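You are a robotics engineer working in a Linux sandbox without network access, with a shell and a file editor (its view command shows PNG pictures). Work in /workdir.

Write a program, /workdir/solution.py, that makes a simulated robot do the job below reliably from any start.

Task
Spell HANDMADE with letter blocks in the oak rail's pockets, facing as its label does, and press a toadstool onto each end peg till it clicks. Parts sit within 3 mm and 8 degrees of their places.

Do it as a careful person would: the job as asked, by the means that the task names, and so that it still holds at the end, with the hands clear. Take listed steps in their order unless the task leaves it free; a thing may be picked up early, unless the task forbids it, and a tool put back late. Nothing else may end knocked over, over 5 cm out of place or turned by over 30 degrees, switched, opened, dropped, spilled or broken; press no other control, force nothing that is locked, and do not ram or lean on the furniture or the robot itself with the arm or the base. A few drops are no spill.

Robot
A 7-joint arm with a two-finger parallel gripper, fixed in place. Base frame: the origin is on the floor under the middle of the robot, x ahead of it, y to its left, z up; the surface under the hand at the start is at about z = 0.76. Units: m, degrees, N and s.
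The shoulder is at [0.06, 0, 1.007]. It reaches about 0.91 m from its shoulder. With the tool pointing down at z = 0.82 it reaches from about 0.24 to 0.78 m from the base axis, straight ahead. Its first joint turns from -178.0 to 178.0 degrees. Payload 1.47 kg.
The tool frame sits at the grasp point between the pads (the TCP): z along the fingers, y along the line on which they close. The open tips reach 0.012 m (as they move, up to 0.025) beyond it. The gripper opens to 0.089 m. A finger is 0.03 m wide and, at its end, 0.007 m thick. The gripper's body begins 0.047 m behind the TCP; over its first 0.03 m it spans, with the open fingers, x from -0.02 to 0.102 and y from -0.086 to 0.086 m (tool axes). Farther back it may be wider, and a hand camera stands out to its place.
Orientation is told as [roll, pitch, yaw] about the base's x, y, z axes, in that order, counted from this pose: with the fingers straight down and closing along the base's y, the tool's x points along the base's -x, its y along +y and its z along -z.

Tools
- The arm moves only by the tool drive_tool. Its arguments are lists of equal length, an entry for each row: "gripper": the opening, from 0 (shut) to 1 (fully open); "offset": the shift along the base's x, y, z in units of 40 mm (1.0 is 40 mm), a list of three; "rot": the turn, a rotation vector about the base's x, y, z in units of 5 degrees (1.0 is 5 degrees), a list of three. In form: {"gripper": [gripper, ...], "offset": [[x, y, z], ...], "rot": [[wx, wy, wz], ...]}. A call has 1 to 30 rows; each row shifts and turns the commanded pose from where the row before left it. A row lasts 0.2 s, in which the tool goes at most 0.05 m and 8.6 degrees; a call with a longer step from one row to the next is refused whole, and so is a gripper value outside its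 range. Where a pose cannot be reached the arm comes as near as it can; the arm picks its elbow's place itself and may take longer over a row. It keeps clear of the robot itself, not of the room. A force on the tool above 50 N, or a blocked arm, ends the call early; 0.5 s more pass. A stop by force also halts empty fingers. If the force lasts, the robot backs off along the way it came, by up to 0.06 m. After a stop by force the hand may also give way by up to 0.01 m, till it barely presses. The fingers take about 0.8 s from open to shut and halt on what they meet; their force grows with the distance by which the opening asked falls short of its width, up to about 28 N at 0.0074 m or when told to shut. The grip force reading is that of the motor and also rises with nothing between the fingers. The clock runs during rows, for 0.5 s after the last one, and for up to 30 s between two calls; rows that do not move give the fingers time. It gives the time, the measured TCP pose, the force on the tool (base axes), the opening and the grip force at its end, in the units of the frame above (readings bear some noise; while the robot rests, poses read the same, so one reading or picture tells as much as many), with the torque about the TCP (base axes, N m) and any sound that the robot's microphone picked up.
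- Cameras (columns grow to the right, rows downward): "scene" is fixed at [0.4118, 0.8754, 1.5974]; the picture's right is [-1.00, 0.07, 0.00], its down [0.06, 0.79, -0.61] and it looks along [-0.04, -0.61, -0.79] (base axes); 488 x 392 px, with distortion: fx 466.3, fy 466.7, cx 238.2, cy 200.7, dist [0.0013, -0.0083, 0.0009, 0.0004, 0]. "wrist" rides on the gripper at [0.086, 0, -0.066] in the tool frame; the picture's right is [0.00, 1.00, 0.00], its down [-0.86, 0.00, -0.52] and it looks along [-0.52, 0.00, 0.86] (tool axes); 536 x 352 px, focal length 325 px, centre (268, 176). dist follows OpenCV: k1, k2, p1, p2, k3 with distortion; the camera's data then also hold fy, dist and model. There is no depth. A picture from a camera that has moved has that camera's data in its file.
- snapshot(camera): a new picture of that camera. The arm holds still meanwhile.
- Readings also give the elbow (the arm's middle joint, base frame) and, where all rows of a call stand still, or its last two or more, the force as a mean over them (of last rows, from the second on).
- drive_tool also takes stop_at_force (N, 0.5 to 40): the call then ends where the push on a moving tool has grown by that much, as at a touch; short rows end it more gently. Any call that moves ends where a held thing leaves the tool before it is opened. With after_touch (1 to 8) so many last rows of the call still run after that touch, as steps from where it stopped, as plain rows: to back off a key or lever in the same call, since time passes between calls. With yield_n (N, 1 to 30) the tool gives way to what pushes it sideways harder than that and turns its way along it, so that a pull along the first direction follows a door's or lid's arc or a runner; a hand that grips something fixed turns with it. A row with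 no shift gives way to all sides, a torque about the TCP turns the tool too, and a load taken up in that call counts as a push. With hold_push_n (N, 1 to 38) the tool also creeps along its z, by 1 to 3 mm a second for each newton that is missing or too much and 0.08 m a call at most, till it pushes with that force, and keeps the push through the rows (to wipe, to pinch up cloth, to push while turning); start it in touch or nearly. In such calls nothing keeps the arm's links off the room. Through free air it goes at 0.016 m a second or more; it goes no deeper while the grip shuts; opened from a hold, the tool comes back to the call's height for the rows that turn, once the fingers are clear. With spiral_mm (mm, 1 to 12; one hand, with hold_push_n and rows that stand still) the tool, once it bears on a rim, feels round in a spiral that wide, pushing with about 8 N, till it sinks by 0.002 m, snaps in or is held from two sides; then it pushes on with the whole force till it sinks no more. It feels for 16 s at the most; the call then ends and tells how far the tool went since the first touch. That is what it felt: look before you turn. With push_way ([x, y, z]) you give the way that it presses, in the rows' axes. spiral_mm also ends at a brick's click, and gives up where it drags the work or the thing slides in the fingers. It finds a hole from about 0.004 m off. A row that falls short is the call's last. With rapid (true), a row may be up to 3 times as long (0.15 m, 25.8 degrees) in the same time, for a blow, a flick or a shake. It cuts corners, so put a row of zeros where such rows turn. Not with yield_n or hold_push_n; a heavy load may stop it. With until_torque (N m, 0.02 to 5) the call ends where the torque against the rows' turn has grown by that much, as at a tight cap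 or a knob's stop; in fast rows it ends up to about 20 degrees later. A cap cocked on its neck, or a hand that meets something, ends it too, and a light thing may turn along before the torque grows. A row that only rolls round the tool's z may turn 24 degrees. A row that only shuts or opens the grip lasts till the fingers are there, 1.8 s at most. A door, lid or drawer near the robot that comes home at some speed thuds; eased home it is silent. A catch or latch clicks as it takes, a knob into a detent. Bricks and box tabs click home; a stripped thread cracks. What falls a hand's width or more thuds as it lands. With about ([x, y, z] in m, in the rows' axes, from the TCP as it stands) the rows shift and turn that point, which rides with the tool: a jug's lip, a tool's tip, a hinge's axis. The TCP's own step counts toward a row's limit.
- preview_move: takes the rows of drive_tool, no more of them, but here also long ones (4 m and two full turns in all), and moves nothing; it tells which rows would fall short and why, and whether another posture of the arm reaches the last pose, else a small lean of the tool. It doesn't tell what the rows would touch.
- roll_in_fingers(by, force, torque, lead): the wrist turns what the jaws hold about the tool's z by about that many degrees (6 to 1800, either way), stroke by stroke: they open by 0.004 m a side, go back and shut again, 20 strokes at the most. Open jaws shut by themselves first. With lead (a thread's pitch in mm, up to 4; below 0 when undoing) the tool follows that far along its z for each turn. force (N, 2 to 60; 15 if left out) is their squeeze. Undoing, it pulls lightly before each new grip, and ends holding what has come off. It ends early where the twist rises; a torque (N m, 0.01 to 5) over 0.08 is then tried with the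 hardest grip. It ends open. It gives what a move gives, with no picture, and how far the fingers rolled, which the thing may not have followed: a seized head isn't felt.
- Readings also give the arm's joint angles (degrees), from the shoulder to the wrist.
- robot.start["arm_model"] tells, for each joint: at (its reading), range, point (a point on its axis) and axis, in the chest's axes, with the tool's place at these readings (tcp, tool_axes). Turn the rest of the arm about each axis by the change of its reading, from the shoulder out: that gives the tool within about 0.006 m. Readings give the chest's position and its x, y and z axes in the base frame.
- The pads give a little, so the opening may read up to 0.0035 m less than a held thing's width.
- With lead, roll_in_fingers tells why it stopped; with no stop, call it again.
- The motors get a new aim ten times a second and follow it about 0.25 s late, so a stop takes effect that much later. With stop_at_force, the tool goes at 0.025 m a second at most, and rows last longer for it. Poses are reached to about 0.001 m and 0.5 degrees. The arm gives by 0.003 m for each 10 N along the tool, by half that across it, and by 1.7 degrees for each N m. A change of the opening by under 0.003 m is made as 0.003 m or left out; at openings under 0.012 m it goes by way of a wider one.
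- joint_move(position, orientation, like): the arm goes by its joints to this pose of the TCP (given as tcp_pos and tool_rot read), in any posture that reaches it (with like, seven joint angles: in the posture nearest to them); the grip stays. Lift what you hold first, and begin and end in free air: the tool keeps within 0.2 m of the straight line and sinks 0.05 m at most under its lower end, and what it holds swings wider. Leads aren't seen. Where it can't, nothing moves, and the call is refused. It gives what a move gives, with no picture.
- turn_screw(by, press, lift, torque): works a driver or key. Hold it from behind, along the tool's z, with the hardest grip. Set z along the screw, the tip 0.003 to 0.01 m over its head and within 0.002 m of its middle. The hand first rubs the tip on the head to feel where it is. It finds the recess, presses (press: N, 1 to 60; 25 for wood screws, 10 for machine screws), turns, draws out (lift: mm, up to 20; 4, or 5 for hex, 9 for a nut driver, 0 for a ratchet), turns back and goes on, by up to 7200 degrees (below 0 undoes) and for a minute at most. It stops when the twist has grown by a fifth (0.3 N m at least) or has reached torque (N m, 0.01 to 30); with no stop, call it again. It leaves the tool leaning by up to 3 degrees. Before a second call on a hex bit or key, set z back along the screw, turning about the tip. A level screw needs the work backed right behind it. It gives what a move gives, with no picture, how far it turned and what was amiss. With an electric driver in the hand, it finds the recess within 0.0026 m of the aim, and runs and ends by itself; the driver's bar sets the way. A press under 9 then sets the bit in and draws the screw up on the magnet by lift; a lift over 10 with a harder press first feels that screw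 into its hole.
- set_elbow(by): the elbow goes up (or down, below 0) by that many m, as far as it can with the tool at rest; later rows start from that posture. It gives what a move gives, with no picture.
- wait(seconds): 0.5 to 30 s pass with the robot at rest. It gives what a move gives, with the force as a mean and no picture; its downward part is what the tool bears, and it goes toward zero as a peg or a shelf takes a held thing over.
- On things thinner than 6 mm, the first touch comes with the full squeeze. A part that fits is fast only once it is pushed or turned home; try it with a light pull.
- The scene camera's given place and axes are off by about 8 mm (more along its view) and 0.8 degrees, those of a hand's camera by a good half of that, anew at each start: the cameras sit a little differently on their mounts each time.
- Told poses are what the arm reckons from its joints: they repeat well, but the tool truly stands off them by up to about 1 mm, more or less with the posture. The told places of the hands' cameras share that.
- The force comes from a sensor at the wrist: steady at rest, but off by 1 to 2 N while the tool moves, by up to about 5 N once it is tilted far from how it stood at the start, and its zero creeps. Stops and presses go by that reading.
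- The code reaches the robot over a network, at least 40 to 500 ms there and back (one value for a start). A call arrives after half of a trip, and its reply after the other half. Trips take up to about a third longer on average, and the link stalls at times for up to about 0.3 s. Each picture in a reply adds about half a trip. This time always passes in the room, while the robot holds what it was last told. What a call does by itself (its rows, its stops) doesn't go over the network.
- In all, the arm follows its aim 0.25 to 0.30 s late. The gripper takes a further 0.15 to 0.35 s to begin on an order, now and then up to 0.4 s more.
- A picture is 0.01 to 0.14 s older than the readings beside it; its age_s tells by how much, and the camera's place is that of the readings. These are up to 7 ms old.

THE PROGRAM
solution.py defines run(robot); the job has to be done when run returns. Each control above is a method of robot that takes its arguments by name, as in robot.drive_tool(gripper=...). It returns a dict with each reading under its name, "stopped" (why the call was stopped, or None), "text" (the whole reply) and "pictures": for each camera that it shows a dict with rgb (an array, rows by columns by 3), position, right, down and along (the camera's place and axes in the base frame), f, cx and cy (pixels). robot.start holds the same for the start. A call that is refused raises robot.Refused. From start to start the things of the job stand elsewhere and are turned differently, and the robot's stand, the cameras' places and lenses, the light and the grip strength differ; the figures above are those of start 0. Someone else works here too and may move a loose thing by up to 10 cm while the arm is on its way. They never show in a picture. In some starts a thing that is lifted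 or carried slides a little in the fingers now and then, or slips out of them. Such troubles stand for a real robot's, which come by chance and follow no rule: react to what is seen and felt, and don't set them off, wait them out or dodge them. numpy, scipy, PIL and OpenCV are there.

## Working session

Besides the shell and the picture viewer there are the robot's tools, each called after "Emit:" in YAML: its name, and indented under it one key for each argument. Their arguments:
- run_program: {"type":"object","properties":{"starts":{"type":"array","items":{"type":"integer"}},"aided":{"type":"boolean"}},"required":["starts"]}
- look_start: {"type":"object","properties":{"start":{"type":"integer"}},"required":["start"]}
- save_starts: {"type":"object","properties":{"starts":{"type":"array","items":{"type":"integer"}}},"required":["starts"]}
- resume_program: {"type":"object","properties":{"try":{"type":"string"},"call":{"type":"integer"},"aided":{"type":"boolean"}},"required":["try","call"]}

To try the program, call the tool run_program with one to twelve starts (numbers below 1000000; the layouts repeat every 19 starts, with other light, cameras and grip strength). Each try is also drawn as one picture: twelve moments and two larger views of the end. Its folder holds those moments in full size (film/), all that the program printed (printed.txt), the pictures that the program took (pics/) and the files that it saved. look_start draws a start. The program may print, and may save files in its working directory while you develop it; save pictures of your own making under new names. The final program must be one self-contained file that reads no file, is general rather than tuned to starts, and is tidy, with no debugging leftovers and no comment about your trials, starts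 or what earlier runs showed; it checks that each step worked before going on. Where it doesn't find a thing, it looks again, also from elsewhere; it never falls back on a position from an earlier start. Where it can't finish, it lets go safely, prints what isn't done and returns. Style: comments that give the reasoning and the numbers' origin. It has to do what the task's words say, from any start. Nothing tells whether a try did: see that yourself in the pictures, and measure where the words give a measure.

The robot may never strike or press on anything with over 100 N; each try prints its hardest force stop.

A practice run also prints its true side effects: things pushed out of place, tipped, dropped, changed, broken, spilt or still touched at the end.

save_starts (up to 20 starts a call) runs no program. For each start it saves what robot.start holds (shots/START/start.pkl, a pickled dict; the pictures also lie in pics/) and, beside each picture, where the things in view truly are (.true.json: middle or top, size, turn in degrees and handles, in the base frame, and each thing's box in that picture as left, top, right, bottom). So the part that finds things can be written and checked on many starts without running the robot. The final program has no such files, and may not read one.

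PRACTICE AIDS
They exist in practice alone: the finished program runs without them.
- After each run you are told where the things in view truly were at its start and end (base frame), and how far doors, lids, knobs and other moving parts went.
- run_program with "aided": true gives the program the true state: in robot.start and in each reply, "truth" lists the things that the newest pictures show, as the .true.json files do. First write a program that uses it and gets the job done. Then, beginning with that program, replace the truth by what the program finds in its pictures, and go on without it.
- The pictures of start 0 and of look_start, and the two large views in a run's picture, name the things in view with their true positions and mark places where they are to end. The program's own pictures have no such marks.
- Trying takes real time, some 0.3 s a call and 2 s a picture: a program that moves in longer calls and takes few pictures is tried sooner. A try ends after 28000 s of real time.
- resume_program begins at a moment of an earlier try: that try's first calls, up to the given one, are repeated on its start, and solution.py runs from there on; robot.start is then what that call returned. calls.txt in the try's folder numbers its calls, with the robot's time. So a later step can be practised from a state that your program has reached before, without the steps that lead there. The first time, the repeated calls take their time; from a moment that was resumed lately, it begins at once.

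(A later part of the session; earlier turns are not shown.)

Emit:
run_program:
  starts: [1,6,15,17,2,3,8,10,11,12,13,14]
  aided: true

```text
start 1: the program ran to its end; ended at 981 s after 507 calls; force stops 0; side effects: none; picture: runs/043_start1/film.png
truly, at the start (base frame, m): oak sign rail middle [0.318, 0.365, 0.785], turned -47.0 degrees; red letter block middle [0.598, 0.118, 0.785], turned -140.0 degrees; blue letter block middle [0.008, 0.472, 0.785], turned -176.0 degrees; green letter block middle [0.5, 0.317, 0.785], turned 114.0 degrees; orange letter block middle [0.587, 0.037, 0.785], turned 143.0 degrees; purple letter block middle [0.036, 0.533, 0.785], turned 57.0 degrees; blue letter block middle [0.385, 0.19, 0.785], turned -144.0 degrees; orange letter block middle [0.091, 0.383, 0.785], turned -172.0 degrees; pink letter block middle [0.407, 0.127, 0.785], turned 149.0 degrees; wooden toadstool middle [0.138, 0.567, 0.783], turned 62.0 degrees; wooden toadstool middle [0.531, 0.157, 0.783], turned -52.0 degrees; teal letter block middle [0.226, 0.262, 0.785], turned -65.0 degrees; blue gift card middle [0.573, 0.354, 0.76], turned -54.0 degrees
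truly, at the end (base frame, m): oak sign rail middle [0.319, 0.363, 0.785], turned -47.0 degrees; red letter block middle [0.214, 0.475, 0.813], turned -47.0 degrees; blue letter block middle [0.365, 0.314, 0.813], turned -47.0 degrees; green letter block middle [0.275, 0.411, 0.813], turned -47.0 degrees; orange letter block middle [0.394, 0.282, 0.813], turned -47.0 degrees; purple letter block middle [0.334, 0.346, 0.813], turned -47.0 degrees; blue letter block middle [0.244, 0.443, 0.813], turned -47.0 degrees; orange letter block middle [0.304, 0.378, 0.813], turned -47.0 degrees; pink letter block middle [0.424, 0.25, 0.813], turned -47.0 degrees; wooden toadstool middle [0.18, 0.511, 0.824], turned 35.0 degrees; wooden toadstool middle [0.458, 0.214, 0.824], turned -158.0 degrees; teal letter block middle [0.226, 0.262, 0.785], turned -65.0 degrees; black letter block middle [0.078, 0.488, 0.785], turned -39.0 degrees; bag of carded green buttons middle [0.358, 0.55, 0.765], turned -31.0 degrees; cream gift card middle [0.456, 0.442, 0.76], turned -31.0 degrees
H: it slipped out of the fingers
H: it slipped out of the fingers
A: it slipped out of the fingers
N: it slipped out of the fingers
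N: the fingers didn't close on it as they should
N: the fingers didn't close on it as they should
N: the fingers didn't close on it as they should
N: the fingers didn't close on it as they should
HANDMADE is spelt and both toadstools have clicked home.

start 6: the program ran to its end; ended at 1171 s after 468 calls; force stops 0; side effects: none; picture: runs/043_start6/film.png
truly, at the start (base frame, m): oak sign rail middle [0.472, 0.383, 0.785], turned -43.0 degrees; red letter block middle [0.679, 0.067, 0.785], turned 140.0 degrees; blue letter block middle [0.4, 0.317, 0.785], turned 11.0 degrees; green letter block middle [0.338, 0.41, 0.785], turned 154.0 degrees; orange letter block middle [0.502, 0.184, 0.785], turned -175.0 degrees; purple letter block middle [0.224, 0.401, 0.785], turned -123.0 degrees; blue letter block middle [0.263, 0.36, 0.785], turned 9.0 degrees; orange letter block middle [0.199, 0.471, 0.785], turned -133.0 degrees; pink letter block middle [0.619, 0.341, 0.785], turned -19.0 degrees; wooden toadstool middle [0.274, 0.464, 0.783], turned 108.0 degrees; wooden toadstool middle [0.452, 0.257, 0.783], turned -42.0 degrees; teal letter block middle [0.332, 0.297, 0.785], turned -65.0 degrees; bag of carded green buttons middle [0.465, 0.585, 0.765], turned -31.0 degrees; black letter block middle [0.184, 0.523, 0.785], turned -39.0 degrees; cream gift card middle [0.562, 0.477, 0.76], turned -31.0 degrees
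truly, at the end (base frame, m): oak sign rail middle [0.473, 0.384, 0.785], turned -44.0 degrees; red letter block middle [0.362, 0.49, 0.813], turned -44.0 degrees; blue letter block middle [0.394, 0.46, 0.813], turned -44.0 degrees; green letter block middle [0.425, 0.43, 0.813], turned -44.0 degrees; orange letter block middle [0.458, 0.399, 0.813], turned -44.0 degrees; purple letter block middle [0.307, 0.455, 0.777], turned 81.0 degrees; blue letter block middle [0.521, 0.339, 0.813], turned -43.0 degrees; orange letter block middle [0.553, 0.308, 0.813], turned -43.0 degrees; pink letter block middle [0.585, 0.278, 0.813], turned -43.0 degrees; wooden toadstool middle [0.326, 0.524, 0.824], turned 137.0 degrees; wooden toadstool middle [0.62, 0.244, 0.824], turned 13.0 degrees; teal letter block middle [0.332, 0.297, 0.785], turned -65.0 degrees; cream gift card middle [0.562, 0.477, 0.76], turned -31.0 degrees; blue gift card middle [0.679, 0.389, 0.76], turned -54.0 degrees; bag of carded green buttons middle [0.465, 0.585, 0.765], turned -31.0 degrees
D: it slipped out of the fingers
D: it slipped out of the fingers
M: there is no room for the fingers
M: it slipped out of the fingers
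M: it slipped out of the fingers
M: no grasp was found
M: no grasp was found
M: no grasp was found
M: no grasp was found
toadstool: things aren't as they were last seen
M: no grasp was found
M: no grasp was found
Not done: M (place 5)

start 15: the program ran to its end; ended at 1324 s after 655 calls; force stops 0; side effects: sign block5 on the floor; picture: runs/043_start15/film.png
truly, at the start (base frame, m): oak sign rail middle [0.431, 0.532, 0.785], turned -45.0 degrees; red letter block middle [0.184, 0.588, 0.785], turned -148.0 degrees; blue letter block middle [0.421, 0.431, 0.785], turned 73.0 degrees; green letter block middle [0.452, 0.35, 0.785], turned -176.0 degrees; orange letter block middle [0.652, 0.412, 0.785], turned -119.0 degrees; purple letter block middle [0.113, 0.656, 0.785], turned 126.0 degrees; blue letter block middle [0.254, 0.567, 0.785], turned 142.0 degrees; orange letter block middle [0.516, 0.555, 0.785], turned -133.0 degrees; pink letter block middle [0.469, 0.264, 0.785], turned -138.0 degrees; wooden toadstool middle [0.232, 0.783, 0.783], turned -72.0 degrees; wooden toadstool middle [0.647, 0.323, 0.783], turned -67.0 degrees
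truly, at the end (base frame, m): oak sign rail middle [0.43, 0.53, 0.785], turned -45.0 degrees; red letter block middle [0.321, 0.639, 0.813], turned -45.0 degrees; blue letter block middle [0.477, 0.483, 0.813], turned -45.0 degrees; green letter block middle [0.384, 0.576, 0.813], turned -45.0 degrees; orange letter block middle [0.508, 0.453, 0.813], turned -45.0 degrees; blue letter block middle [0.353, 0.608, 0.813], turned -46.0 degrees; orange letter block middle [0.414, 0.546, 0.813], turned -44.0 degrees; pink letter block middle [0.539, 0.422, 0.813], turned -44.0 degrees; wooden toadstool middle [0.286, 0.673, 0.824], turned 3.0 degrees; wooden toadstool middle [0.574, 0.387, 0.824], turned 129.0 degrees; teal letter block middle [0.332, 0.439, 0.785], turned -65.0 degrees; black letter block middle [0.184, 0.67, 0.785], turned -32.0 degrees; bag of carded green buttons middle [0.464, 0.726, 0.765], turned -31.0 degrees; cream gift card middle [0.562, 0.619, 0.76], turned -31.0 degrees
H: it slipped out of the fingers
H: no grasp was found
A: it slipped out of the fingers
M: it slipped out of the fingers
M: none was found
D: it slipped out of the fingers
H: something is in the way
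M: none was found
M: none was found
M: none was found
M: none was found
M: none was found
Not done: M (place 5)

start 17: the program ran to its end; ended at 745 s after 370 calls; force stops 0; side effects: none; picture: runs/043_start17/film.png
truly, at the start (base frame, m): oak sign rail middle [0.335, 0.411, 0.785], turned -42.0 degrees; red letter block middle [0.382, 0.212, 0.785], turned -169.0 degrees; blue letter block middle [0.109, 0.482, 0.785], turned 143.0 degrees; green letter block middle [0.113, 0.581, 0.785], turned -81.0 degrees; orange letter block middle [0.636, 0.2, 0.785], turned 137.0 degrees; purple letter block middle [0.394, 0.465, 0.785], turned -43.0 degrees; blue letter block middle [0.271, 0.309, 0.785], turned -7.0 degrees; orange letter block middle [0.17, 0.458, 0.785], turned 56.0 degrees; pink letter block middle [0.471, 0.403, 0.785], turned -108.0 degrees; wooden toadstool middle [-0.025, 0.616, 0.783], turned -46.0 degrees; wooden toadstool middle [0.519, 0.121, 0.783], turned 72.0 degrees; teal letter block middle [0.191, 0.368, 0.785], turned -65.0 degrees
truly, at the end (base frame, m): oak sign rail middle [0.335, 0.41, 0.785], turned -42.0 degrees; red letter block middle [0.221, 0.512, 0.813], turned -41.0 degrees; blue letter block middle [0.253, 0.483, 0.813], turned -41.0 degrees; green letter block middle [0.285, 0.454, 0.813], turned -41.0 degrees; orange letter block middle [0.418, 0.337, 0.813], turned -41.0 degrees; purple letter block middle [0.352, 0.396, 0.813], turned -41.0 degrees; blue letter block middle [0.385, 0.366, 0.813], turned -42.0 degrees; orange letter block middle [0.319, 0.425, 0.813], turned -42.0 degrees; pink letter block middle [0.451, 0.308, 0.813], turned -41.0 degrees; wooden toadstool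 middle [0.183, 0.545, 0.824], turned 93.0 degrees; wooden toadstool middle [0.487, 0.276, 0.824], turned -130.0 degrees; teal letter block middle [0.191, 0.368, 0.785], turned -65.0 degrees; cream gift card middle [0.421, 0.548, 0.76], turned -31.0 degrees; black letter block middle [0.042, 0.594, 0.785], turned -39.0 degrees
truly, parts that move: kitchen scale tare button slides from 0 (shut) to 2 (open) mm: -0 at the start, -0 to -0 on the way, -0 at the end
H: it slipped out of the fingers
H: things aren't as they were last seen
H: things aren't as they were last seen
H: it slipped out of the fingers
H: no grasp was found
HANDMADE is spelt and both toadstools have clicked home.

start 2: the program ran to its end; ended at 1134 s after 515 calls; force stops 0; side effects: none; picture: runs/043_start2/film.png
truly, at the start (base frame, m): oak sign rail middle [0.322, 0.378, 0.785], turned -45.0 degrees; red letter block middle [0.453, 0.103, 0.785], turned -93.0 degrees; blue letter block middle [0.106, 0.544, 0.785], turned -87.0 degrees; green letter block middle [0.292, 0.295, 0.785], turned -163.0 degrees; orange letter block middle [0.57, 0.143, 0.785], turned 151.0 degrees; purple letter block middle [0.442, 0.354, 0.785], turned -137.0 degrees; blue letter block middle [0.339, 0.255, 0.785], turned 177.0 degrees; orange letter block middle [0.128, 0.396, 0.785], turned -105.0 degrees; pink letter block middle [0.271, 0.203, 0.785], turned 149.0 degrees; wooden toadstool middle [0.068, 0.617, 0.783], turned -92.0 degrees; wooden toadstool middle [0.366, 0.191, 0.783], turned -121.0 degrees; bag of carded green buttons middle [0.323, 0.585, 0.765], turned -31.0 degrees; teal letter block middle [0.191, 0.297, 0.785], turned -65.0 degrees; cream gift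 card middle [0.421, 0.477, 0.76], turned -31.0 degrees; black letter block middle [0.042, 0.523, 0.785], turned -39.0 degrees; bag of carded blue buttons middle [0.233, 0.693, 0.765], turned -50.0 degrees
truly, at the end (base frame, m): oak sign rail middle [0.322, 0.377, 0.785], turned -45.0 degrees; red letter block middle [0.213, 0.486, 0.813], turned -45.0 degrees; blue letter block middle [0.244, 0.455, 0.813], turned -45.0 degrees; green letter block middle [0.276, 0.424, 0.813], turned -45.0 degrees; orange letter block middle [0.306, 0.392, 0.813], turned -45.0 degrees; purple letter block middle [0.337, 0.361, 0.813], turned -45.0 degrees; blue letter block middle [0.369, 0.331, 0.813], turned -44.0 degrees; orange letter block middle [0.4, 0.299, 0.813], turned -45.0 degrees; pink letter block middle [0.432, 0.269, 0.813], turned -45.0 degrees; wooden toadstool middle [0.178, 0.52, 0.824], turned 163.0 degrees; wooden toadstool middle [0.466, 0.234, 0.824], turned -45.0 degrees; teal letter block middle [0.191, 0.297, 0.785], turned -65.0 degrees; black letter block middle [0.042, 0.523, 0.785], turned -37.0 degrees; cream gift card middle [0.421, 0.477, 0.76], turned -31.0 degrees; bag of carded green buttons middle [0.323, 0.585, 0.765], turned -31.0 degrees
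N: it slipped out of the fingers
N: it slipped out of the fingers
N: something is in the way
N: it slipped out of the fingers
N: it slipped out of the fingers
D: the rail isn't where it was
D: it slipped out of the fingers
D: it slipped out of the fingers
N: it slipped out of the fingers
HANDMADE is spelt and both toadstools have clicked home.

start 3: the program ran to its end; ended at 653 s after 323 calls; force stops 0; side effects: none; picture: runs/043_start3/film.png
truly, at the start (base frame, m): oak sign rail middle [0.479, 0.421, 0.785], turned -44.0 degrees; red letter block middle [0.647, 0.173, 0.785], turned 171.0 degrees; blue letter block middle [0.222, 0.631, 0.785], turned 98.0 degrees; green letter block middle [0.483, 0.523, 0.785], turned 59.0 degrees; orange letter block middle [0.631, 0.375, 0.785], turned 100.0 degrees; purple letter block middle [0.256, 0.764, 0.785], turned -119.0 degrees; blue letter block middle [0.445, 0.315, 0.785], turned 158.0 degrees; orange letter block middle [0.129, 0.571, 0.785], turned 114.0 degrees; pink letter block middle [0.48, 0.243, 0.785], turned -161.0 degrees; wooden toadstool middle [0.268, 0.464, 0.783], turned 142.0 degrees; wooden toadstool middle [0.527, 0.186, 0.783], turned 138.0 degrees; teal letter block middle [0.332, 0.368, 0.785], turned -65.0 degrees
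truly, at the end (base frame, m): oak sign rail middle [0.478, 0.42, 0.785], turned -44.0 degrees; red letter block middle [0.368, 0.526, 0.813], turned -44.0 degrees; blue letter block middle [0.398, 0.496, 0.813], turned -43.0 degrees; green letter block middle [0.431, 0.465, 0.813], turned -44.0 degrees; orange letter block middle [0.462, 0.434, 0.813], turned -44.0 degrees; purple letter block middle [0.494, 0.405, 0.813], turned -44.0 degrees; blue letter block middle [0.526, 0.373, 0.813], turned -44.0 degrees; orange letter block middle [0.558, 0.343, 0.813], turned -44.0 degrees; pink letter block middle [0.59, 0.313, 0.813], turned -43.0 degrees; wooden toadstool middle [0.331, 0.56, 0.824], turned -41.0 degrees; wooden toadstool middle [0.625, 0.279, 0.824], turned -26.0 degrees; teal letter block middle [0.332, 0.368, 0.785], turned -65.0 degrees; black letter block middle [0.184, 0.594, 0.785], turned -39.0 degrees; cream gift card middle [0.562, 0.548, 0.76], turned -31.0 degrees; bag of carded green buttons middle [0.464, 0.656, 0.765], turned -31.0 degrees
A: it slipped out of the fingers
A: it slipped out of the fingers
A: it slipped out of the fingers
A: there is no room for the fingers
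N: it slipped out of the fingers
HANDMADE is spelt and both toadstools have clicked home.

start 8: the program ran to its end; ended at 714 s after 341 calls; force stops 0; side effects: none; picture: runs/043_start8/film.png
truly, at the start (base frame, m): oak sign rail middle [0.357, 0.343, 0.785], turned -45.0 degrees; red letter block middle [0.417, 0.167, 0.785], turned -167.0 degrees; blue letter block middle [0.162, 0.576, 0.785], turned -150.0 degrees; green letter block middle [0.308, 0.291, 0.785], turned -32.0 degrees; orange letter block middle [0.524, 0.295, 0.785], turned -23.0 degrees; purple letter block middle [0.289, 0.222, 0.785], turned -145.0 degrees; blue letter block middle [0.37, 0.211, 0.785], turned 158.0 degrees; orange letter block middle [0.461, 0.338, 0.785], turned 51.0 degrees; pink letter block middle [0.467, 0.132, 0.785], turned -102.0 degrees; wooden toadstool middle [0.026, 0.525, 0.783], turned -140.0 degrees; wooden toadstool middle [0.561, 0.135, 0.783], turned -131.0 degrees; teal letter block middle [0.226, 0.262, 0.785], turned -65.0 degrees
truly, at the end (base frame, m): oak sign rail middle [0.356, 0.341, 0.785], turned -45.0 degrees; red letter block middle [0.247, 0.449, 0.813], turned -45.0 degrees; blue letter block middle [0.279, 0.419, 0.813], turned -45.0 degrees; green letter block middle [0.31, 0.387, 0.813], turned -45.0 degrees; orange letter block middle [0.435, 0.263, 0.813], turned -45.0 degrees; purple letter block middle [0.372, 0.325, 0.813], turned -45.0 degrees; blue letter block middle [0.403, 0.294, 0.813], turned -44.0 degrees; orange letter block middle [0.341, 0.356, 0.813], turned -45.0 degrees; pink letter block middle [0.466, 0.232, 0.813], turned -45.0 degrees; wooden toadstool middle [0.212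, 0.484, 0.824], turned -5.0 degrees; wooden toadstool middle [0.5, 0.198, 0.824], turned 5.0 degrees; teal letter block middle [0.226, 0.262, 0.785], turned -65.0 degrees; black letter block middle [0.077, 0.489, 0.785], turned -39.0 degrees; cream gift card middle [0.456, 0.442, 0.76], turned -31.0 degrees; bag of carded green buttons middle [0.358, 0.55, 0.765], turned -31.0 degrees
H: it slipped out of the fingers
H: it slipped out of the fingers
H: it slipped out of the fingers
H: it slipped out of the fingers
H: it slipped out of the fingers
A: it slipped out of the fingers
HANDMADE is spelt and both toadstools have clicked home.

start 10: the program ran to its end; ended at 522 s after 269 calls; force stops 0; side effects: none; picture: runs/043_start10/film.png
truly, at the start (base frame, m): oak sign rail middle [0.4, 0.375, 0.785], turned -44.0 degrees; red letter block middle [0.574, 0.08, 0.785], turned 6.0 degrees; blue letter block middle [0.273, 0.374, 0.785], turned -168.0 degrees; green letter block middle [0.405, 0.186, 0.785], turned -104.0 degrees; orange letter block middle [0.328, 0.235, 0.785], turned 33.0 degrees; purple letter block middle [0.163, 0.583, 0.785], turned -148.0 degrees; blue letter block middle [0.529, 0.35, 0.785], turned -34.0 degrees; orange letter block middle [0.122, 0.429, 0.785], turned -132.0 degrees; pink letter block middle [0.622, 0.188, 0.785], turned 57.0 degrees; wooden toadstool middle [0.202, 0.353, 0.783], turned 149.0 degrees; wooden toadstool middle [0.517, 0.135, 0.783], turned -132.0 degrees; teal letter block middle [0.262, 0.297, 0.785], turned -65.0 degrees; black letter block middle [0.113, 0.523, 0.785], turned -39.0 degrees; bag of carded green buttons middle [0.394, 0.585, 0.765], turned -31.0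 degrees; cream gift card middle [0.491, 0.477, 0.76], turned -31.0 degrees; bag of carded blue buttons middle [0.304, 0.693, 0.765], turned -50.0 degrees
truly, at the end (base frame, m): oak sign rail middle [0.4, 0.375, 0.785], turned -44.0 degrees; red letter block middle [0.29, 0.483, 0.813], turned -44.0 degrees; blue letter block middle [0.323, 0.452, 0.813], turned -45.0 degrees; green letter block middle [0.354, 0.421, 0.813], turned -44.0 degrees; orange letter block middle [0.385, 0.391, 0.813], turned -44.0 degrees; purple letter block middle [0.416, 0.359, 0.813], turned -44.0 degrees; blue letter block middle [0.448, 0.329, 0.813], turned -44.0 degrees; orange letter block middle [0.479, 0.297, 0.813], turned -44.0 degrees; pink letter block middle [0.511, 0.267, 0.813], turned -44.0 degrees; wooden toadstool middle [0.256, 0.517, 0.824], turned 101.0 degrees; wooden toadstool middle [0.545, 0.233, 0.824], turned -97.0 degrees; teal letter block middle [0.262, 0.297, 0.785], turned -65.0 degrees; black letter block middle [0.113, 0.523, 0.785], turned -39.0 degrees; cream gift card middle [0.491, 0.477, 0.76], turned -31.0 degrees; bag of carded green buttons middle [0.394, 0.585, 0.765], turned -31.0 degrees
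D: it slipped out of the fingers
HANDMADE is spelt and both toadstools have clicked home.

start 11: the program ran to its end; ended at 786 s after 335 calls; force stops 0; side effects: none; picture: runs/043_start11/film.png
truly, at the start (base frame, m): oak sign rail middle [0.463, 0.449, 0.785], turned -45.0 degrees; red letter block middle [0.71, 0.257, 0.785], turned 114.0 degrees; blue letter block middle [0.17, 0.525, 0.785], turned -31.0 degrees; green letter block middle [0.368, 0.444, 0.785], turned 80.0 degrees; orange letter block middle [0.521, 0.251, 0.785], turned 20.0 degrees; purple letter block middle [0.257, 0.549, 0.785], turned 73.0 degrees; blue letter block middle [0.259, 0.464, 0.785], turned 72.0 degrees; orange letter block middle [0.293, 0.419, 0.785], turned -63.0 degrees; pink letter block middle [0.403, 0.302, 0.785], turned -170.0 degrees; wooden toadstool middle [0.263, 0.713, 0.783], turned -148.0 degrees; wooden toadstool middle [0.453, 0.342, 0.783], turned 38.0 degrees; teal letter block middle [0.332, 0.368, 0.785], turned -65.0 degrees; black letter block middle [0.184, 0.594, 0.785], turned -39.0 degrees; bag of carded green buttons middle [0.464, 0.656, 0.765], turned -31.0 degrees
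truly, at the end (base frame, m): oak sign rail middle [0.462, 0.447, 0.785], turned -45.0 degrees; red letter block middle [0.352, 0.557, 0.813], turned -45.0 degrees; blue letter block middle [0.509, 0.401, 0.813], turned -44.0 degrees; green letter block middle [0.415, 0.494, 0.813], turned -45.0 degrees; orange letter block middle [0.445, 0.463, 0.813], turned -44.0 degrees; purple letter block middle [0.478, 0.432, 0.813], turned -44.0 degrees; blue letter block middle [0.384, 0.524, 0.813], turned -44.0 degrees; orange letter block middle [0.54, 0.37, 0.813], turned -44.0 degrees; pink letter block middle [0.571, 0.339, 0.813], turned -44.0 degrees; wooden toadstool middle [0.317, 0.59, 0.824], turned -93.0 degrees; wooden toadstool middle [0.606, 0.305, 0.824], turned 93.0 degrees; teal letter block middle [0.332, 0.368, 0.785], turned -65.0 degrees; black letter block middle [0.184, 0.594, 0.785], turned -39.0 degrees; cream gift card middle [0.562, 0.548, 0.76], turned -31.0 degrees; bag of carded green buttons middle [0.464, 0.656, 0.765], turned -31.0 degrees
A: it slipped out of the fingers
D: it slipped out of the fingers
D: it slipped out of the fingers
M: it slipped out of the fingers
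HANDMADE is spelt and both toadstools have clicked home.

start 12: the program ran to its end; ended at 646 s after 310 calls; force stops 0; side effects: none; picture: runs/043_start12/film.png
truly, at the start (base frame, m): oak sign rail middle [0.384, 0.397, 0.785], turned -46.0 degrees; red letter block middle [0.206, 0.415, 0.785], turned -130.0 degrees; blue letter block middle [0.128, 0.691, 0.785], turned -138.0 degrees; green letter block middle [0.315, 0.238, 0.785], turned 2.0 degrees; orange letter block middle [0.332, 0.321, 0.785], turned -29.0 degrees; purple letter block middle [0.118, 0.581, 0.785], turned 120.0 degrees; blue letter block middle [0.41, 0.256, 0.785], turned -1.0 degrees; orange letter block middle [0.135, 0.497, 0.785], turned 119.0 degrees; pink letter block middle [0.621, 0.134, 0.785], turned -8.0 degrees; wooden toadstool middle [0.045, 0.512, 0.783], turned -178.0 degrees; wooden toadstool middle [0.496, 0.048, 0.783], turned 19.0 degrees; teal letter block middle [0.226, 0.332, 0.785], turned -65.0 degrees; blue gift card middle [0.573, 0.424, 0.76], turned -54.0 degrees; cream gift card middle [0.456, 0.513, 0.76], turned -31.0 degrees; weighing bowl middle [0.675, 0.294, 0.783], turned -45.0 degrees
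truly, at the end (base frame, m): oak sign rail middle [0.384, 0.395, 0.785], turned -46.0 degrees; red letter block middle [0.277, 0.507, 0.813], turned -47.0 degrees; blue letter block middle [0.429, 0.347, 0.813], turned -46.0 degrees; green letter block middle [0.338, 0.442, 0.813], turned -46.0 degrees; orange letter block middle [0.368, 0.41, 0.813], turned -46.0 degrees; purple letter block middle [0.399, 0.378, 0.813], turned -46.0 degrees; blue letter block middle [0.308, 0.475, 0.813], turned -47.0 degrees; orange letter block middle [0.46, 0.315, 0.813], turned -46.0 degrees; pink letter block middle [0.49, 0.283, 0.813], turned -46.0 degrees; wooden toadstool middle [0.244, 0.542, 0.824], turned -103.0 degrees; wooden toadstool middle [0.524, 0.248, 0.824], turned -87.0 degrees; teal letter block middle [0.226, 0.332, 0.785], turned -65.0 degrees; cream gift card middle [0.456, 0.513, 0.76], turned -31.0 degrees; black letter block middle [0.078, 0.559, 0.785], turned -39.0 degrees; bag of carded green buttons middle [0.358, 0.62, 0.765], turned -31.0 degrees
N: it slipped out of the fingers
N: it slipped out of the fingers
N: it slipped out of the fingers
A: it slipped out of the fingers
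A: it slipped out of the fingers
HANDMADE is spelt and both toadstools have clicked home.

start 13: the program ran to its end; ended at 719 s after 374 calls; force stops 0; side effects: none; picture: runs/043_start13/film.png
truly, at the start (base frame, m): oak sign rail middle [0.401, 0.491, 0.785], turned -45.0 degrees; red letter block middle [0.555, 0.465, 0.785], turned 88.0 degrees; blue letter block middle [0.224, 0.512, 0.785], turned 63.0 degrees; green letter block middle [0.41, 0.377, 0.785], turned -142.0 degrees; orange letter block middle [0.579, 0.204, 0.785], turned -158.0 degrees; purple letter block middle [0.24, 0.74, 0.785], turned -64.0 degrees; blue letter block middle [0.469, 0.325, 0.785], turned -55.0 degrees; orange letter block middle [0.286, 0.481, 0.785], turned -23.0 degrees; pink letter block middle [0.414, 0.284, 0.785], turned -102.0 degrees; wooden toadstool middle [0.115, 0.574, 0.783], turned 127.0 degrees; wooden toadstool middle [0.651, 0.278, 0.783], turned -151.0 degrees; teal letter block middle [0.297, 0.403, 0.785], turned -65.0 degrees; black letter block middle [0.148, 0.629, 0.785], turned -39.0 degrees
truly, at the end (base frame, m): oak sign rail middle [0.4, 0.489, 0.785], turned -45.0 degrees; red letter block middle [0.291, 0.597, 0.813], turned -45.0 degrees; blue letter block middle [0.322, 0.566, 0.813], turned -45.0 degrees; green letter block middle [0.353, 0.535, 0.813], turned -44.0 degrees; orange letter block middle [0.478, 0.411, 0.813], turned -44.0 degrees; purple letter block middle [0.416, 0.473, 0.813], turned -45.0 degrees; blue letter block middle [0.447, 0.441, 0.813], turned -45.0 degrees; orange letter block middle [0.384, 0.504, 0.813], turned -45.0 degrees; pink letter block middle [0.509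, 0.38, 0.813], turned -45.0 degrees; wooden toadstool middle [0.256, 0.632, 0.824], turned -117.0 degrees; wooden toadstool middle [0.544, 0.346, 0.824], turned -136.0 degrees; teal letter block middle [0.297, 0.403, 0.785], turned -65.0 degrees; black letter block middle [0.148, 0.629, 0.785], turned -39.0 degrees; bag of carded green buttons middle [0.429, 0.691, 0.765], turned -31.0 degrees; cream gift card middle [0.527, 0.584, 0.76], turned -31.0 degrees
M: it slipped out of the fingers
A: it slipped out of the fingers
A: the fingers didn't close on it as they should
A: the fingers didn't close on it as they should
A: the fingers didn't close on it as they should
A: it slipped out of the fingers
HANDMADE is spelt and both toadstools have clicked home.

start 14: the program ran to its end; ended at 807 s after 338 calls; force stops 0; side effects: none; picture: runs/043_start14/film.png
truly, at the start (base frame, m): oak sign rail middle [0.476, 0.352, 0.785], turned -45.0 degrees; red letter block middle [0.732, 0.168, 0.785], turned 133.0 degrees; blue letter block middle [0.135, 0.554, 0.785], turned 70.0 degrees; green letter block middle [0.467, 0.266, 0.785], turned 145.0 degrees; orange letter block middle [0.67, 0.281, 0.785], turned -81.0 degrees; purple letter block middle [0.13, 0.487, 0.785], turned 139.0 degrees; blue letter block middle [0.509, 0.201, 0.785], turned -96.0 degrees; orange letter block middle [0.227, 0.459, 0.785], turned 128.0 degrees; pink letter block middle [0.516, 0.111, 0.785], turned -16.0 degrees; wooden toadstool middle [0.197, 0.624, 0.783], turned 0.0 degrees; wooden toadstool middle [0.72, 0.084, 0.783], turned -33.0 degrees; teal letter block middle [0.332, 0.297, 0.785], turned -65.0 degrees
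truly, at the end (base frame, m): oak sign rail middle [0.476, 0.352, 0.785], turned -45.0 degrees; red letter block middle [0.367, 0.46, 0.813], turned -45.0 degrees; blue letter block middle [0.523, 0.306, 0.813], turned -44.0 degrees; green letter block middle [0.429, 0.399, 0.813], turned -44.0 degrees; orange letter block middle [0.46, 0.368, 0.813], turned -45.0 degrees; purple letter block middle [0.492, 0.336, 0.813], turned -45.0 degrees; blue letter block middle [0.398, 0.429, 0.813], turned -44.0 degrees; orange letter block middle [0.555, 0.275, 0.813], turned -45.0 degrees; pink letter block middle [0.587, 0.244, 0.813], turned -45.0 degrees; wooden toadstool middle [0.332, 0.494, 0.824], turned -25.0 degrees; wooden toadstool middle [0.621, 0.209, 0.824], turned -59.0 degrees; teal letter block middle [0.332, 0.297, 0.785], turned -65.0 degrees; cream gift card middle [0.562, 0.478, 0.76], turned -31.0 degrees; blue gift card middle [0.679, 0.389, 0.76], turned -54.0 degrees
M: it slipped out of the fingers
E: it slipped out of the fingers
E: it slipped out of the fingers
E: things aren't as they were last seen
HANDMADE is spelt and both toadstools have clicked home.
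```

```bash
cd /workdir; for s in 1 6 15 17 2 3 8 10 11 12 13 14; do echo "$s drops $(grep -c '^DROP' runs/043_start$s/log.txt) slips $(grep -c 'PRINT.*slipped' runs/043_start$s/log.txt) picks $(grep -c ' PICK' runs/043_start$s/log.txt) $(grep END runs/043_start$s/log.txt)"; done; for s in 2 8; do grep -n -E "^DROP|PRINT| PICK" runs/043_start$s/log.txt | cut -c1-190; done
```

```text
1 drops 4 slips 4 picks 27 END cpu 91
6 drops 4 slips 4 picks 19 END cpu 244
15 drops 4 slips 4 picks 17 END cpu 150
17 drops 2 slips 2 picks 17 END cpu 90
2 drops 4 slips 7 picks 25 END cpu 97
3 drops 4 slips 4 picks 17 END cpu 52
8 drops 4 slips 6 picks 17 END cpu 61
10 drops 1 slips 1 picks 11 END cpu 43
11 drops 4 slips 4 picks 16 END cpu 61
12 drops 4 slips 5 picks 16 END cpu 54
13 drops 3 slips 3 picks 20 END cpu 67
14 drops 3 slips 3 picks 16 END cpu 60
56: PICK H [ 288.  -102.1  -15. ][ -0.   -0.  -48.7] lean 0->0 w 0.022 0.038 tilt 0->0 goal [-154.    0.   13.][0. 0. 0.] 0 cpu 15
86: PICK A [-271.2  -33.8  -14.6][  0.    0.  -42.2] lean 0->0 w 0.022 0.038 tilt 0->0 goal [-110.    0.   13.][0. 0. 0.] 1 cpu 17
116: PICK N [ 37.8 -79.2 -15.3][   0.     0.  -117.3] lean 0->0 w 0.022 0.038 tilt 0->0 goal [-66.   0.  13.][0. 0. 0.] 2 cpu 19
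127:DROP N row 8 of 17
128:PRINT N: it slipped out of the fingers
143: PICK N [ 46.8 -79.6 -22.4][ 0.2 90.  -0.2] lean 0->0 w 0.022 0.038 tilt 90->90 goal [ 406.7 -102.3  -22.3][-102.    40.4  102. ] None cpu 24
155:PRINT N: it slipped out of the fingers
173: PICK N [309.3 -69.4 -22.7][-78.7  62.7  78.6] lean 40->50 w 0.022 0.038 tilt 90->0 goal [ 319.7 -108.8  -14.4][0. 0. 0.] None cpu 27
189:PRINT N: something is in the way
211:DROP N row 1 of 9
225: PICK N [-267.8  -69.   -29. ][  -6.4  124.2 -124.2] lean 0->0 w 0.05 0.066 tilt 90->90 goal [-391.3 -112.2  -29.1][ -34.6 -106.7  106.7] None cpu 33
252: PICK N [-391.3 -111.3  -29.3][ -34.7 -106.6  106.6] lean 55->35 w 0.034 0.05 tilt 90->0 goal [-390.9 -111.6  -15.1][  0.   0. 120.] None cpu 35
261:DROP N row 6 of 9
262:PRINT N: it slipped out of the fingers
277: PICK N [-391.8 -110.8  -29.2][ -36.1 -105.5  105.5] lean 55->35 w 0.034 0.05 tilt 90->0 goal [-390.8 -111.5  -15.1][  0.   0. 120.] None cpu 38
304: PICK N [-391.8 -112.4  -15.2][ -0.   -0.  120.3] lean 0->0 w 0.022 0.038 tilt 0->0 goal [-66.   0.  13.][0. 0. 0.] 2 cpu 39
316:PRINT N: it slipped out of the fingers
331: PICK D [-150.7 -123.   -15.2][  0.   -0.  -60.6] lean 0->0 w 0.022 0.038 tilt 0->0 goal [-22.   0.  13.][0. 0. 0.] 3 cpu 42
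350:PRINT D: the rail isn't where it was
388: PICK D [342.3   9.3 -15. ][   0.    -0.1 -163.8] lean 0->0 w 0.022 0.038 tilt 0->0 goal [-22.   0.  13.][0. 0. 0.] 3 cpu 47
399:DROP D row 0 of 26
400:PRINT D: it slipped out of the fingers
421: PICK D [271.2   2.4 -22.9][ 108.8   31.8 -108.8] lean 0->0 w 0.022 0.038 tilt 90->90 goal [376.8 -25.5 -23.3][ 27.3  87.  -27.3] None cpu 55
449: PICK D [376.8 -25.4 -23.1][ 26.9  87.1 -26.8] lean 50->40 w 0.022 0.038 tilt 90->0 goal [376.8 -25.5 -15.3][  0.   0. 180.] None cpu 58
461:PRINT D: it slipped out of the fingers
479: PICK D [328.9 -81.8 -29.3][87.4 25.6 25.6] lean 55->35 w 0.034 0.05 tilt 90->0 goal [361.3 -63.6 -15.3][0. 0. 0.] None cpu 61
506: PICK D [361.3 -63.3 -14.9][ 0.  -0.  -0.6] lean 0->0 w 0.022 0.038 tilt 0->0 goal [-22.   0.  13.][0. 0. 0.] 3 cpu 62
536: PICK M [101.4  69.7 -15.4][ -0.    0.  -91.5] lean 0->0 w 0.022 0.038 tilt 0->0 goal [22.  0. 13.][0. 0. 0.] 4 cpu 64
566: PICK A [ 98.8 -75.3 -15.2][   0.    -0.1 -138.1] lean 0->0 w 0.022 0.038 tilt 0->0 goal [66. -0. 13.][0. 0. 0.] 5 cpu 66
596: PICK D [-408.2 -136.9  -15. ][ 0.   0.  -0.7] lean 0->0 w 0.022 0.038 tilt 0->0 goal [110.   0.  13.][0. 0. 0.] 6 cpu 68
626: PICK E [  86.4 -159.1  -15.2][   0.   -0. -166.] lean 0->0 w 0.022 0.038 tilt 0->0 goal [154.   0.  13.][0. 0. 0.] 7 cpu 70
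673: PICK N [-329.5 -113.3  -22.9][ 75.5 -65.1  75.5] lean 50->40 w 0.022 0.038 tilt 90->0 goal [-206.3 -116.2  -15. ][ 0.  0. -0.] None cpu 76
700: PICK N [-206.4 -116.8  -15.3][-0.   0.   0.1] lean 0->0 w 0.022 0.038 tilt 0->0 goal [-66.   0.  13.][0. 0. 0.] 2 cpu 79
712:PRINT N: it slipped out of the fingers
722: PICK N [-155.   -53.4  -15. ][-0.  0.  0.] lean 0->0 w 0.034 0.05 tilt 0->0 goal [-147.4 -121.6  -15. ][ 0.  0. -0.] None cpu 84
749: PICK N [-147.2 -121.8  -15. ][ 0.  -0.   0.1] lean 0->0 w 0.022 0.038 tilt 0->0 goal [-66.   0.  13.][0. 0. 0.] 2 cpu 85
790: PICK toadstool [-349.3   -9.3  -17. ][-0.   0.  45.2] lean 0->0 w 0.038 0.054 tilt 0->0 goal [-203.     0.    23.5][  0.   0. -60.] 8 cpu 91
823: PICK toadstool [ 162.5 -101.4  -17. ][-0. -0. 45.] lean 0->0 w 0.038 0.054 tilt 0->0 goal [203.    0.   23.5][  0.   0. 120.] 9 cpu 93
871:PRINT HANDMADE is spelt and both toadstools have clicked home.
53: PICK H [167.3 -82.4 -15. ][   0.    -0.  -121.7] lean 0->0 w 0.022 0.038 tilt 0->0 goal [-154.    0.   13.][0. 0. 0.] 0 cpu 14
62:DROP H row 4 of 8
63:PRINT H: it slipped out of the fingers
78: PICK H [ 145.2 -118.2  -22.3][ 91.7  51.5 -91.7] lean 0->0 w 0.05 0.066 tilt 90->90 goal [439.3 -67.  -22.6][-99.9  42.8  99.9] None cpu 19
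90:PRINT H: it slipped out of the fingers
108: PICK H [371.  -58.8 -22.4][-113.5   25.1  113.5] lean 45->45 w 0.022 0.038 tilt 90->0 goal [440.2 -68.  -14.6][0. 0. 0.] None cpu 22
119:DROP H row 8 of 26
120:PRINT H: it slipped out of the fingers
130: PICK H [417.2 -45.6 -14.7][   0.    -0.  -116.7] lean 0->0 w 0.022 0.038 tilt 0->0 goal [-154.    0.   13.][0. 0. 0.] 0 cpu 24
141:DROP H row 14 of 24
142:PRINT H: it slipped out of the fingers
157: PICK H [-13.  103.2 -22.5][-27.9 -86.8 -27.9] lean 30->60 w 0.022 0.038 tilt 90->0 goal [-150.1 -119.2  -15.3][  0.   0. 180.] None cpu 27
184: PICK H [-150.4 -120.9  -15.2][  0.   -0.  179.9] lean 0->0 w 0.022 0.038 tilt 0->0 goal [-154.    0.   13.][0. 0. 0.] 0 cpu 29
193:DROP H row 1 of 8
194:PRINT H: it slipped out of the fingers
204: PICK H [-151.  -120.1  -14.8][   0.    -0.  -178.3] lean 0->0 w 0.022 0.038 tilt 0->0 goal [-154.    0.   13.][0. 0. 0.] 0 cpu 30
234: PICK A [-302.5   26.7  -14.9][  -0.     0.  -105.6] lean 0->0 w 0.022 0.038 tilt 0->0 goal [-110.    0.   13.][0. 0. 0.] 1 cpu 33
247:PRINT A: it slipped out of the fingers
254: PICK A [-296.2   27.5  -14.9][  -0.     0.  -115.4] lean 0->0 w 0.022 0.038 tilt 0->0 goal [-110.    0.   13.][0. 0. 0.] 1 cpu 34
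285: PICK N [  2.3 -70.7 -15. ][-0. -0. 13.] lean 0->0 w 0.022 0.034 tilt 0->0 goal [-66.  -0.  13.][0. 0. 0.] 2 cpu 37
315: PICK D [ 76.   69.9 -15. ][-0.   0.  97.6] lean 0->0 w 0.022 0.038 tilt 0->0 goal [-22.   0.  13.][0. 0. 0.] 3 cpu 39
345: PICK M [  35.8 -132.6  -15. ][   0.    -0.  -100.1] lean 0->0 w 0.022 0.038 tilt 0->0 goal [22.  0. 13.][0. 0. 0.] 4 cpu 41
375: PICK A [101.3 -82.5 -15.7][  -0.    -0.  -157.3] lean 0->0 w 0.022 0.038 tilt 0->0 goal [66.  0. 13.][0. 0. 0.] 5 cpu 43
405: PICK D [152.1  85.7 -15.2][-0.  -0.  21.5] lean 0->0 w 0.022 0.038 tilt 0->0 goal [110.  -0.  13.][0. 0. 0.] 6 cpu 45
435: PICK E [227.1 -69.1 -14.9][ -0.   -0.1 -58.3] lean 0->0 w 0.022 0.038 tilt 0->0 goal [154.   0.  13.][0. 0. 0.] 7 cpu 47
476: PICK toadstool [-362.9 -101.9  -16. ][ 0.  -0.  44.9] lean 0->0 w 0.038 0.054 tilt 0->0 goal [-203.     0.    23.5][  0.   0. 180.] 8 cpu 53
510: PICK toadstool [290.5   0.2 -17.4][ 0. -0. 45.] lean 0->0 w 0.038 0.054 tilt 0->0 goal [203.   -0.   23.5][  0.   0. 180.] 9 cpu 55
564:PRINT HANDMADE is spelt and both toadstools have clicked home.
```

```bash
cd /workdir; grep -n -E "^DROP|PRINT| PICK|IDENT" runs/043_start6/log.txt | cut -c1-190; echo; grep -n -E "^DROP|PRINT| PICK|IDENT" runs/043_start1/log.txt | cut -c1-190 | head -50
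```

```text
56: PICK H [367.6 -87.8 -14.9][   0.    -0.  -177.3] lean 0->0 w 0.022 0.038 tilt 0->0 goal [-154.    0.   13.][0. 0. 0.] 0 cpu 15
87: PICK A [ -6.9 -98.6 -15.1][-0.   0.  54.7] lean 0->0 w 0.022 0.038 tilt 0->0 goal [-110.   -0.   13.][0. 0. 0.] 1 cpu 17
117: PICK N [-116.2  -74.7  -14.9][  -0.1   -0.1 -162.5] lean 0->0 w 0.022 0.03 tilt 0->0 goal [-66.   0.  13.][0. 0. 0.] 2 cpu 19
147: PICK D [ 159.  -125.4  -15.3][   0.    -0.  -131.2] lean 0->0 w 0.022 0.038 tilt 0->0 goal [-22.   0.  13.][0. 0. 0.] 3 cpu 21
158:DROP D row 12 of 18
159:PRINT D: it slipped out of the fingers
173:    IDENTIFIED D None [-21.4   9.1  17.6][-26.7 -86.8 -26.1] err [0.3 1.2 0.3] yaw -11/20 tilt 90/90
180: PICK D [-21.8   9.7  17.5][-26.6 -86.9 -26. ] lean 0->0 w 0.05 0.066 tilt 90->90 goal [ 185.4 -136.1  -23.2][112.1 -27.2 112.1] None cpu 27
207: PICK D [ 186.  -135.1  -23.4][112.4 -26.6 112.5] lean 40->50 w 0.022 0.038 tilt 90->0 goal [ 185.3 -136.4  -15.4][ 0.  0. -0.] None cpu 30
234: PICK D [ 185.8 -136.7  -15.2][-0.   0.   0.1] lean 0->0 w 0.022 0.038 tilt 0->0 goal [-22.   0.  13.][0. 0. 0.] 3 cpu 32
245:DROP D row 7 of 11
246:PRINT D: it slipped out of the fingers
260:    IDENTIFIED D None [-23.7 -12.7  17.7][ -5.2 -89.4  -3.5] err [-0.2  1.   0.3] yaw 18/-149 tilt 90/90
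261: PICK D [-23.7 -12.7  17.7][ -5.2 -89.4  -3.5] lean 1->0 w 0.022 0.038 tilt 90->90 goal [ 184.2 -136.5  -23.2][-21.3 -88.2 -21.3] None cpu 45
288: PICK D [ 183.9 -135.7  -23.2][-21.6 -88.1 -21.6] lean 45->45 w 0.022 0.038 tilt 90->0 goal [ 183.7 -136.1  -15.4][0. 0. 0.] None cpu 46
315: PICK D [ 185.7 -137.2  -14.5][-0.   0.  -0.7] lean 0->0 w 0.022 0.038 tilt 0->0 goal [-22.   0.  13.][0. 0. 0.] 3 cpu 48
345: PICK M [-192.4 -160.6  -15.6][ -0.    0.  -81.3] lean 0->0 w 0.022 0.038 tilt 0->0 goal [22.  0. 13.][0. 0. 0.] 4 cpu 51
349:PRINT M: there is no room for the fingers
352: PICK M [-191.8 -159.8  -15.6][ -0.   -0.  -79.6] lean 0->0 w 0.022 0.03 tilt 0->0 goal [22.  0. 13.][0. 0. 0.] 4 cpu 51
361:DROP M row 5 of 8
362:PRINT M: it slipped out of the fingers
369: PICK M [-192.6 -158.5  -15.6][ -0.    0.  -79.8] lean 0->0 w 0.022 0.03 tilt 0->0 goal [22.  0. 13.][0. 0. 0.] 4 cpu 53
380:DROP M row 3 of 13
381:PRINT M: it slipped out of the fingers
395:    IDENTIFIED M None [-171.1  -65.1  -21. ][-53.  -73.2 -29.3] err [-3.1  0.7  2. ] yaw -11/81 tilt 89/90
414:PRINT M: no grasp was found
417: PICK A [-136.4 -162.7  -16.3][-0.   0.1 52. ] lean 0->0 w 0.022 0.038 tilt 0->0 goal [66.  0. 13.][0. 0. 0.] 5 cpu 81
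447: PICK D [-260.  -126.2  -15.5][ -0.1  -0.  -89.5] lean 0->0 w 0.022 0.038 tilt 0->0 goal [110.   0.  13.][0. 0. 0.] 6 cpu 83
477: PICK E [137.2  70.9 -15.4][ 0.   0.  24.3] lean 0->0 w 0.022 0.03 tilt 0->0 goal [154.   0.  13.][0. 0. 0.] 7 cpu 85
529:    IDENTIFIED M None [-167.8  -63.3  -22.6][-43.3 -82.2 -43.3] err [ 0.3  0.7 -0. ] yaw 1/81 tilt 90/90
548:PRINT M: no grasp was found
574:    IDENTIFIED M None [-168.7  -62.9  -23.1][-43.3 -82.2 -43.3] err [0.2 0.6 0.2] yaw -10/81 tilt 90/90
593:PRINT M: no grasp was found
619:    IDENTIFIED M None [-168.5  -62.9  -23.3][-43.5 -82.2 -43.4] err [0.2 0.5 0.2] yaw 0/81 tilt 90/90
638:PRINT M: no grasp was found
641: PICK toadstool [-199.9  -79.7  -17. ][ 0.   0.  43.6] lean 0->0 w 0.038 0.046 tilt 0->0 goal [-203.     0.    23.5][  -0.   -0. -160.] 8 cpu 183
646:PRINT toadstool: things aren't as they were last seen
653: PICK toadstool [-205.5 -157.   -17.5][ 0.   0.  43.6] lean 0->0 w 0.038 0.054 tilt 0->0 goal [-203.     0.    23.5][ 0.  0. 80.] 8 cpu 185
688: PICK toadstool [  72.7 -107.6  -17.4][-0.   0.  43.5] lean 0->0 w 0.038 0.054 tilt 0->0 goal [203.    0.   23.5][  0.   0. 100.] 9 cpu 188
746:    IDENTIFIED M None [-168.3  -62.6  -22.2][-43.3 -82.2 -43.3] err [0.1 0.6 0.3] yaw -10/81 tilt 90/90
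747:PRINT M: no grasp was found
772:    IDENTIFIED M None [-168.3  -62.5  -22.4][-43.4 -82.2 -43.3] err [0.2 0.7 0. ] yaw -28/81 tilt 90/90
773:PRINT M: no grasp was found
790:PRINT Not done: M (place 5)

56: PICK H [370.8  35.2 -15. ][ -0.    0.  -92.7] lean 0->0 w 0.022 0.038 tilt 0->0 goal [-154.    0.   13.][0. 0. 0.] 0 cpu 15
65:DROP H row 3 of 8
66:PRINT H: it slipped out of the fingers
77: PICK H [369.4  36.4 -15.1][  0.   0. -93.] lean 0->0 w 0.022 0.038 tilt 0->0 goal [-154.    0.   13.][0. 0. 0.] 0 cpu 17
89:DROP H row 1 of 22
90:PRINT H: it slipped out of the fingers
105:    IDENTIFIED H None [389.7  44.  -28.3][-69.4  69.1 -69.1] err [-1.1  0.5  0.8] yaw -137/-136 tilt 90/90
106: PICK H [389.7  44.  -28.3][-69.4  69.1 -69.1] lean 0->0 w 0.05 0.066 tilt 90->90 goal [453.6  65.2 -29. ][-82.6 -42.3  42.3] None cpu 21
133: PICK H [454.4  67.4 -29. ][-82.6 -42.4  42.4] lean 55->35 w 0.034 0.05 tilt 90->0 goal [535.   -4.9 -15. ][0. 0. 0.] None cpu 23
160: PICK H [535.1  -3.8 -14.9][-0.   0.  -0.1] lean 0->0 w 0.022 0.038 tilt 0->0 goal [-154.    0.   13.][0. 0. 0.] 0 cpu 25
190: PICK A [-292.6 -155.9  -14.5][  -0.    -0.  -130.1] lean 0->0 w 0.022 0.038 tilt 0->0 goal [-110.    0.   13.][0. 0. 0.] 1 cpu 27
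202:DROP A row 23 of 30
203:PRINT A: it slipped out of the fingers
219:    IDENTIFIED A None [-146.6 -115.4  -28.7][-89.8   7.9  -7.9] err [-1.1  0.9  0.8] yaw -57/-57 tilt 90/90
221: PICK A [-146.6 -115.4  -28.7][-89.8   7.9  -7.9] lean 0->0 w 0.034 0.05 tilt 90->90 goal [335.7 -95.5 -29.5][-48.7  94.5 -94.5] None cpu 32
249: PICK A [172.2 -70.2 -15.5][ -0.    0.  -97.5] lean 0->0 w 0.022 0.038 tilt 0->0 goal [-110.    0.   13.][0. 0. 0.] 1 cpu 33
279: PICK N [158.7 100.  -15.1][  0.    0.  159.3] lean 0->0 w 0.022 0.038 tilt 0->0 goal [-66.   0.  13.][0. 0. 0.] 2 cpu 35
290:DROP N row 21 of 23
291:PRINT N: it slipped out of the fingers
305:    IDENTIFIED N None [-62.1  22.1  10.8][-88.1  25.3 -23.9] err [-1.2  1.   0.6] yaw -78/-78 tilt 91/90
306: PICK N [-62.1  22.1  10.8][-88.1  25.3 -23.9] lean 1->1 w 0.034 0.05 tilt 91->90 goal [377.4  66.1 -29.7][-80.8 -47.   47. ] None cpu 40
335: PICK N [377.9  68.  -29.5][-80.7 -47.4  47.4] lean 55->35 w 0.034 0.05 tilt 90->0 goal [378.   68.1 -15.3][0. 0. 0.] None cpu 42
344:PRINT N: the fingers didn't close on it as they should
359:    IDENTIFIED N None [381.6  58.8 -29.9][-79.4 -50.5  50.5] err [-1.1  0.9 -0.5] yaw 18/18 tilt 90/90
360: PICK N [381.6  58.8 -29.9][-79.4 -50.5  50.5] lean 0->0 w 0.05 0.066 tilt 90->90 goal [384.7  64.3 -29.3][-81.  -46.6  46.6] None cpu 46
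387: PICK N [385.6  64.8 -29.2][-81.  -46.4  46.4] lean 55->35 w 0.034 0.05 tilt 90->0 goal [385.1  64.  -15.3][0. 0. 0.] None cpu 48
395:PRINT N: the fingers didn't close on it as they should
398: PICK N [386.3  59.5 -29.2][-79.3 -50.6  50.6] lean 0->0 w 0.05 0.066 tilt 90->90 goal [388.   62.4 -29.3][-81.1 -46.3  46.3] None cpu 51
425: PICK N [388.8  63.2 -29.3][-81.  -46.5  46.5] lean 60->30 w 0.034 0.05 tilt 90->0 goal [388.2  62.2 -15.3][0. 0. 0.] None cpu 53
433:PRINT N: the fingers didn't close on it as they should
436: PICK D [-175.2 -165.2  -15.2][  -0.     0.  -121.3] lean 0->0 w 0.022 0.038 tilt 0->0 goal [-22.   0.  13.][0. 0. 0.] 3 cpu 54
468: PICK M [-319.4  -91.1  -15.7][  0.    0.  104.9] lean 0->0 w 0.022 0.038 tilt 0->0 goal [22.  0. 13.][0. 0. 0.] 4 cpu 56
498: PICK A [333.6 -95.4 -29.4][-48.6  94.5 -94.5] lean 55->35 w 0.034 0.05 tilt 90->0 goal [333.8 -95.1 -15.5][  0.   0. 150.] None cpu 58
525: PICK A [334.7 -93.3 -15.5][ -0.    0.  150.1] lean 0->0 w 0.022 0.038 tilt 0->0 goal [66.  0. 13.][0. 0. 0.] 5 cpu 60
555: PICK D [421.1 -27.9 -15.4][  -0.1   -0.1 -171.5] lean 0->0 w 0.022 0.038 tilt 0->0 goal [110.   0.  13.][0. 0. 0.] 6 cpu 62
585: PICK E [231.  -98.  -14.9][   0.    -0.1 -163.8] lean 0->0 w 0.022 0.038 tilt 0->0 goal [154.   0.  13.][0. 0. 0.] 7 cpu 64
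626: PICK N [389.6  58.7 -29.4][-81.6 -45.1  45.1] lean 55->35 w 0.034 0.05 tilt 90->0 goal [452.   40.8 -15.4][0. 0. 0.] None cpu 69
636:PRINT N: the fingers didn't close on it as they should
651:    IDENTIFIED N None [393.2  47.8 -29.4][-80.6 -47.5  47.5] err [-1.1  1.1  0.1] yaw 14/14 tilt 90/90
652: PICK N [393.2  47.8 -29.4][-80.6 -47.5  47.5] lean 0->0 w 0.05 0.066 tilt 90->90 goal [459.3  35.2 -29.4][-83.2 -40.5  40.5] None cpu 74
679: PICK N [460.   36.  -29.4][-83.1 -40.9  41. ] lean 55->35 w 0.034 0.05 tilt 90->0 goal [459.4  35.2 -15.4][0. 0. 0.] None cpu 76
706: PICK N [458.8  34.1 -15.3][-0.   0.  -1.4] lean 0->0 w 0.022 0.038 tilt 0->0 goal [-66.   0.  13.][0. 0. 0.] 2 cpu 79
747: PICK toadstool [-275.3    7.9  -17.2][-0.   0.  47.2] lean 0->0 w 0.038 0.054 tilt 0->0 goal [-203.     0.    23.5][ 0.  0. 20.] 8 cpu 85
781: PICK toadstool [293.6  13.8 -16.7][-0.1 -0.  47. ] lean 0->0 w 0.038 0.054 tilt 0->0 goal [203.    0.   23.5][  0.   0. -60.] 9 cpu 87
829:PRINT HANDMADE is spelt and both toadstools have clicked home.
```

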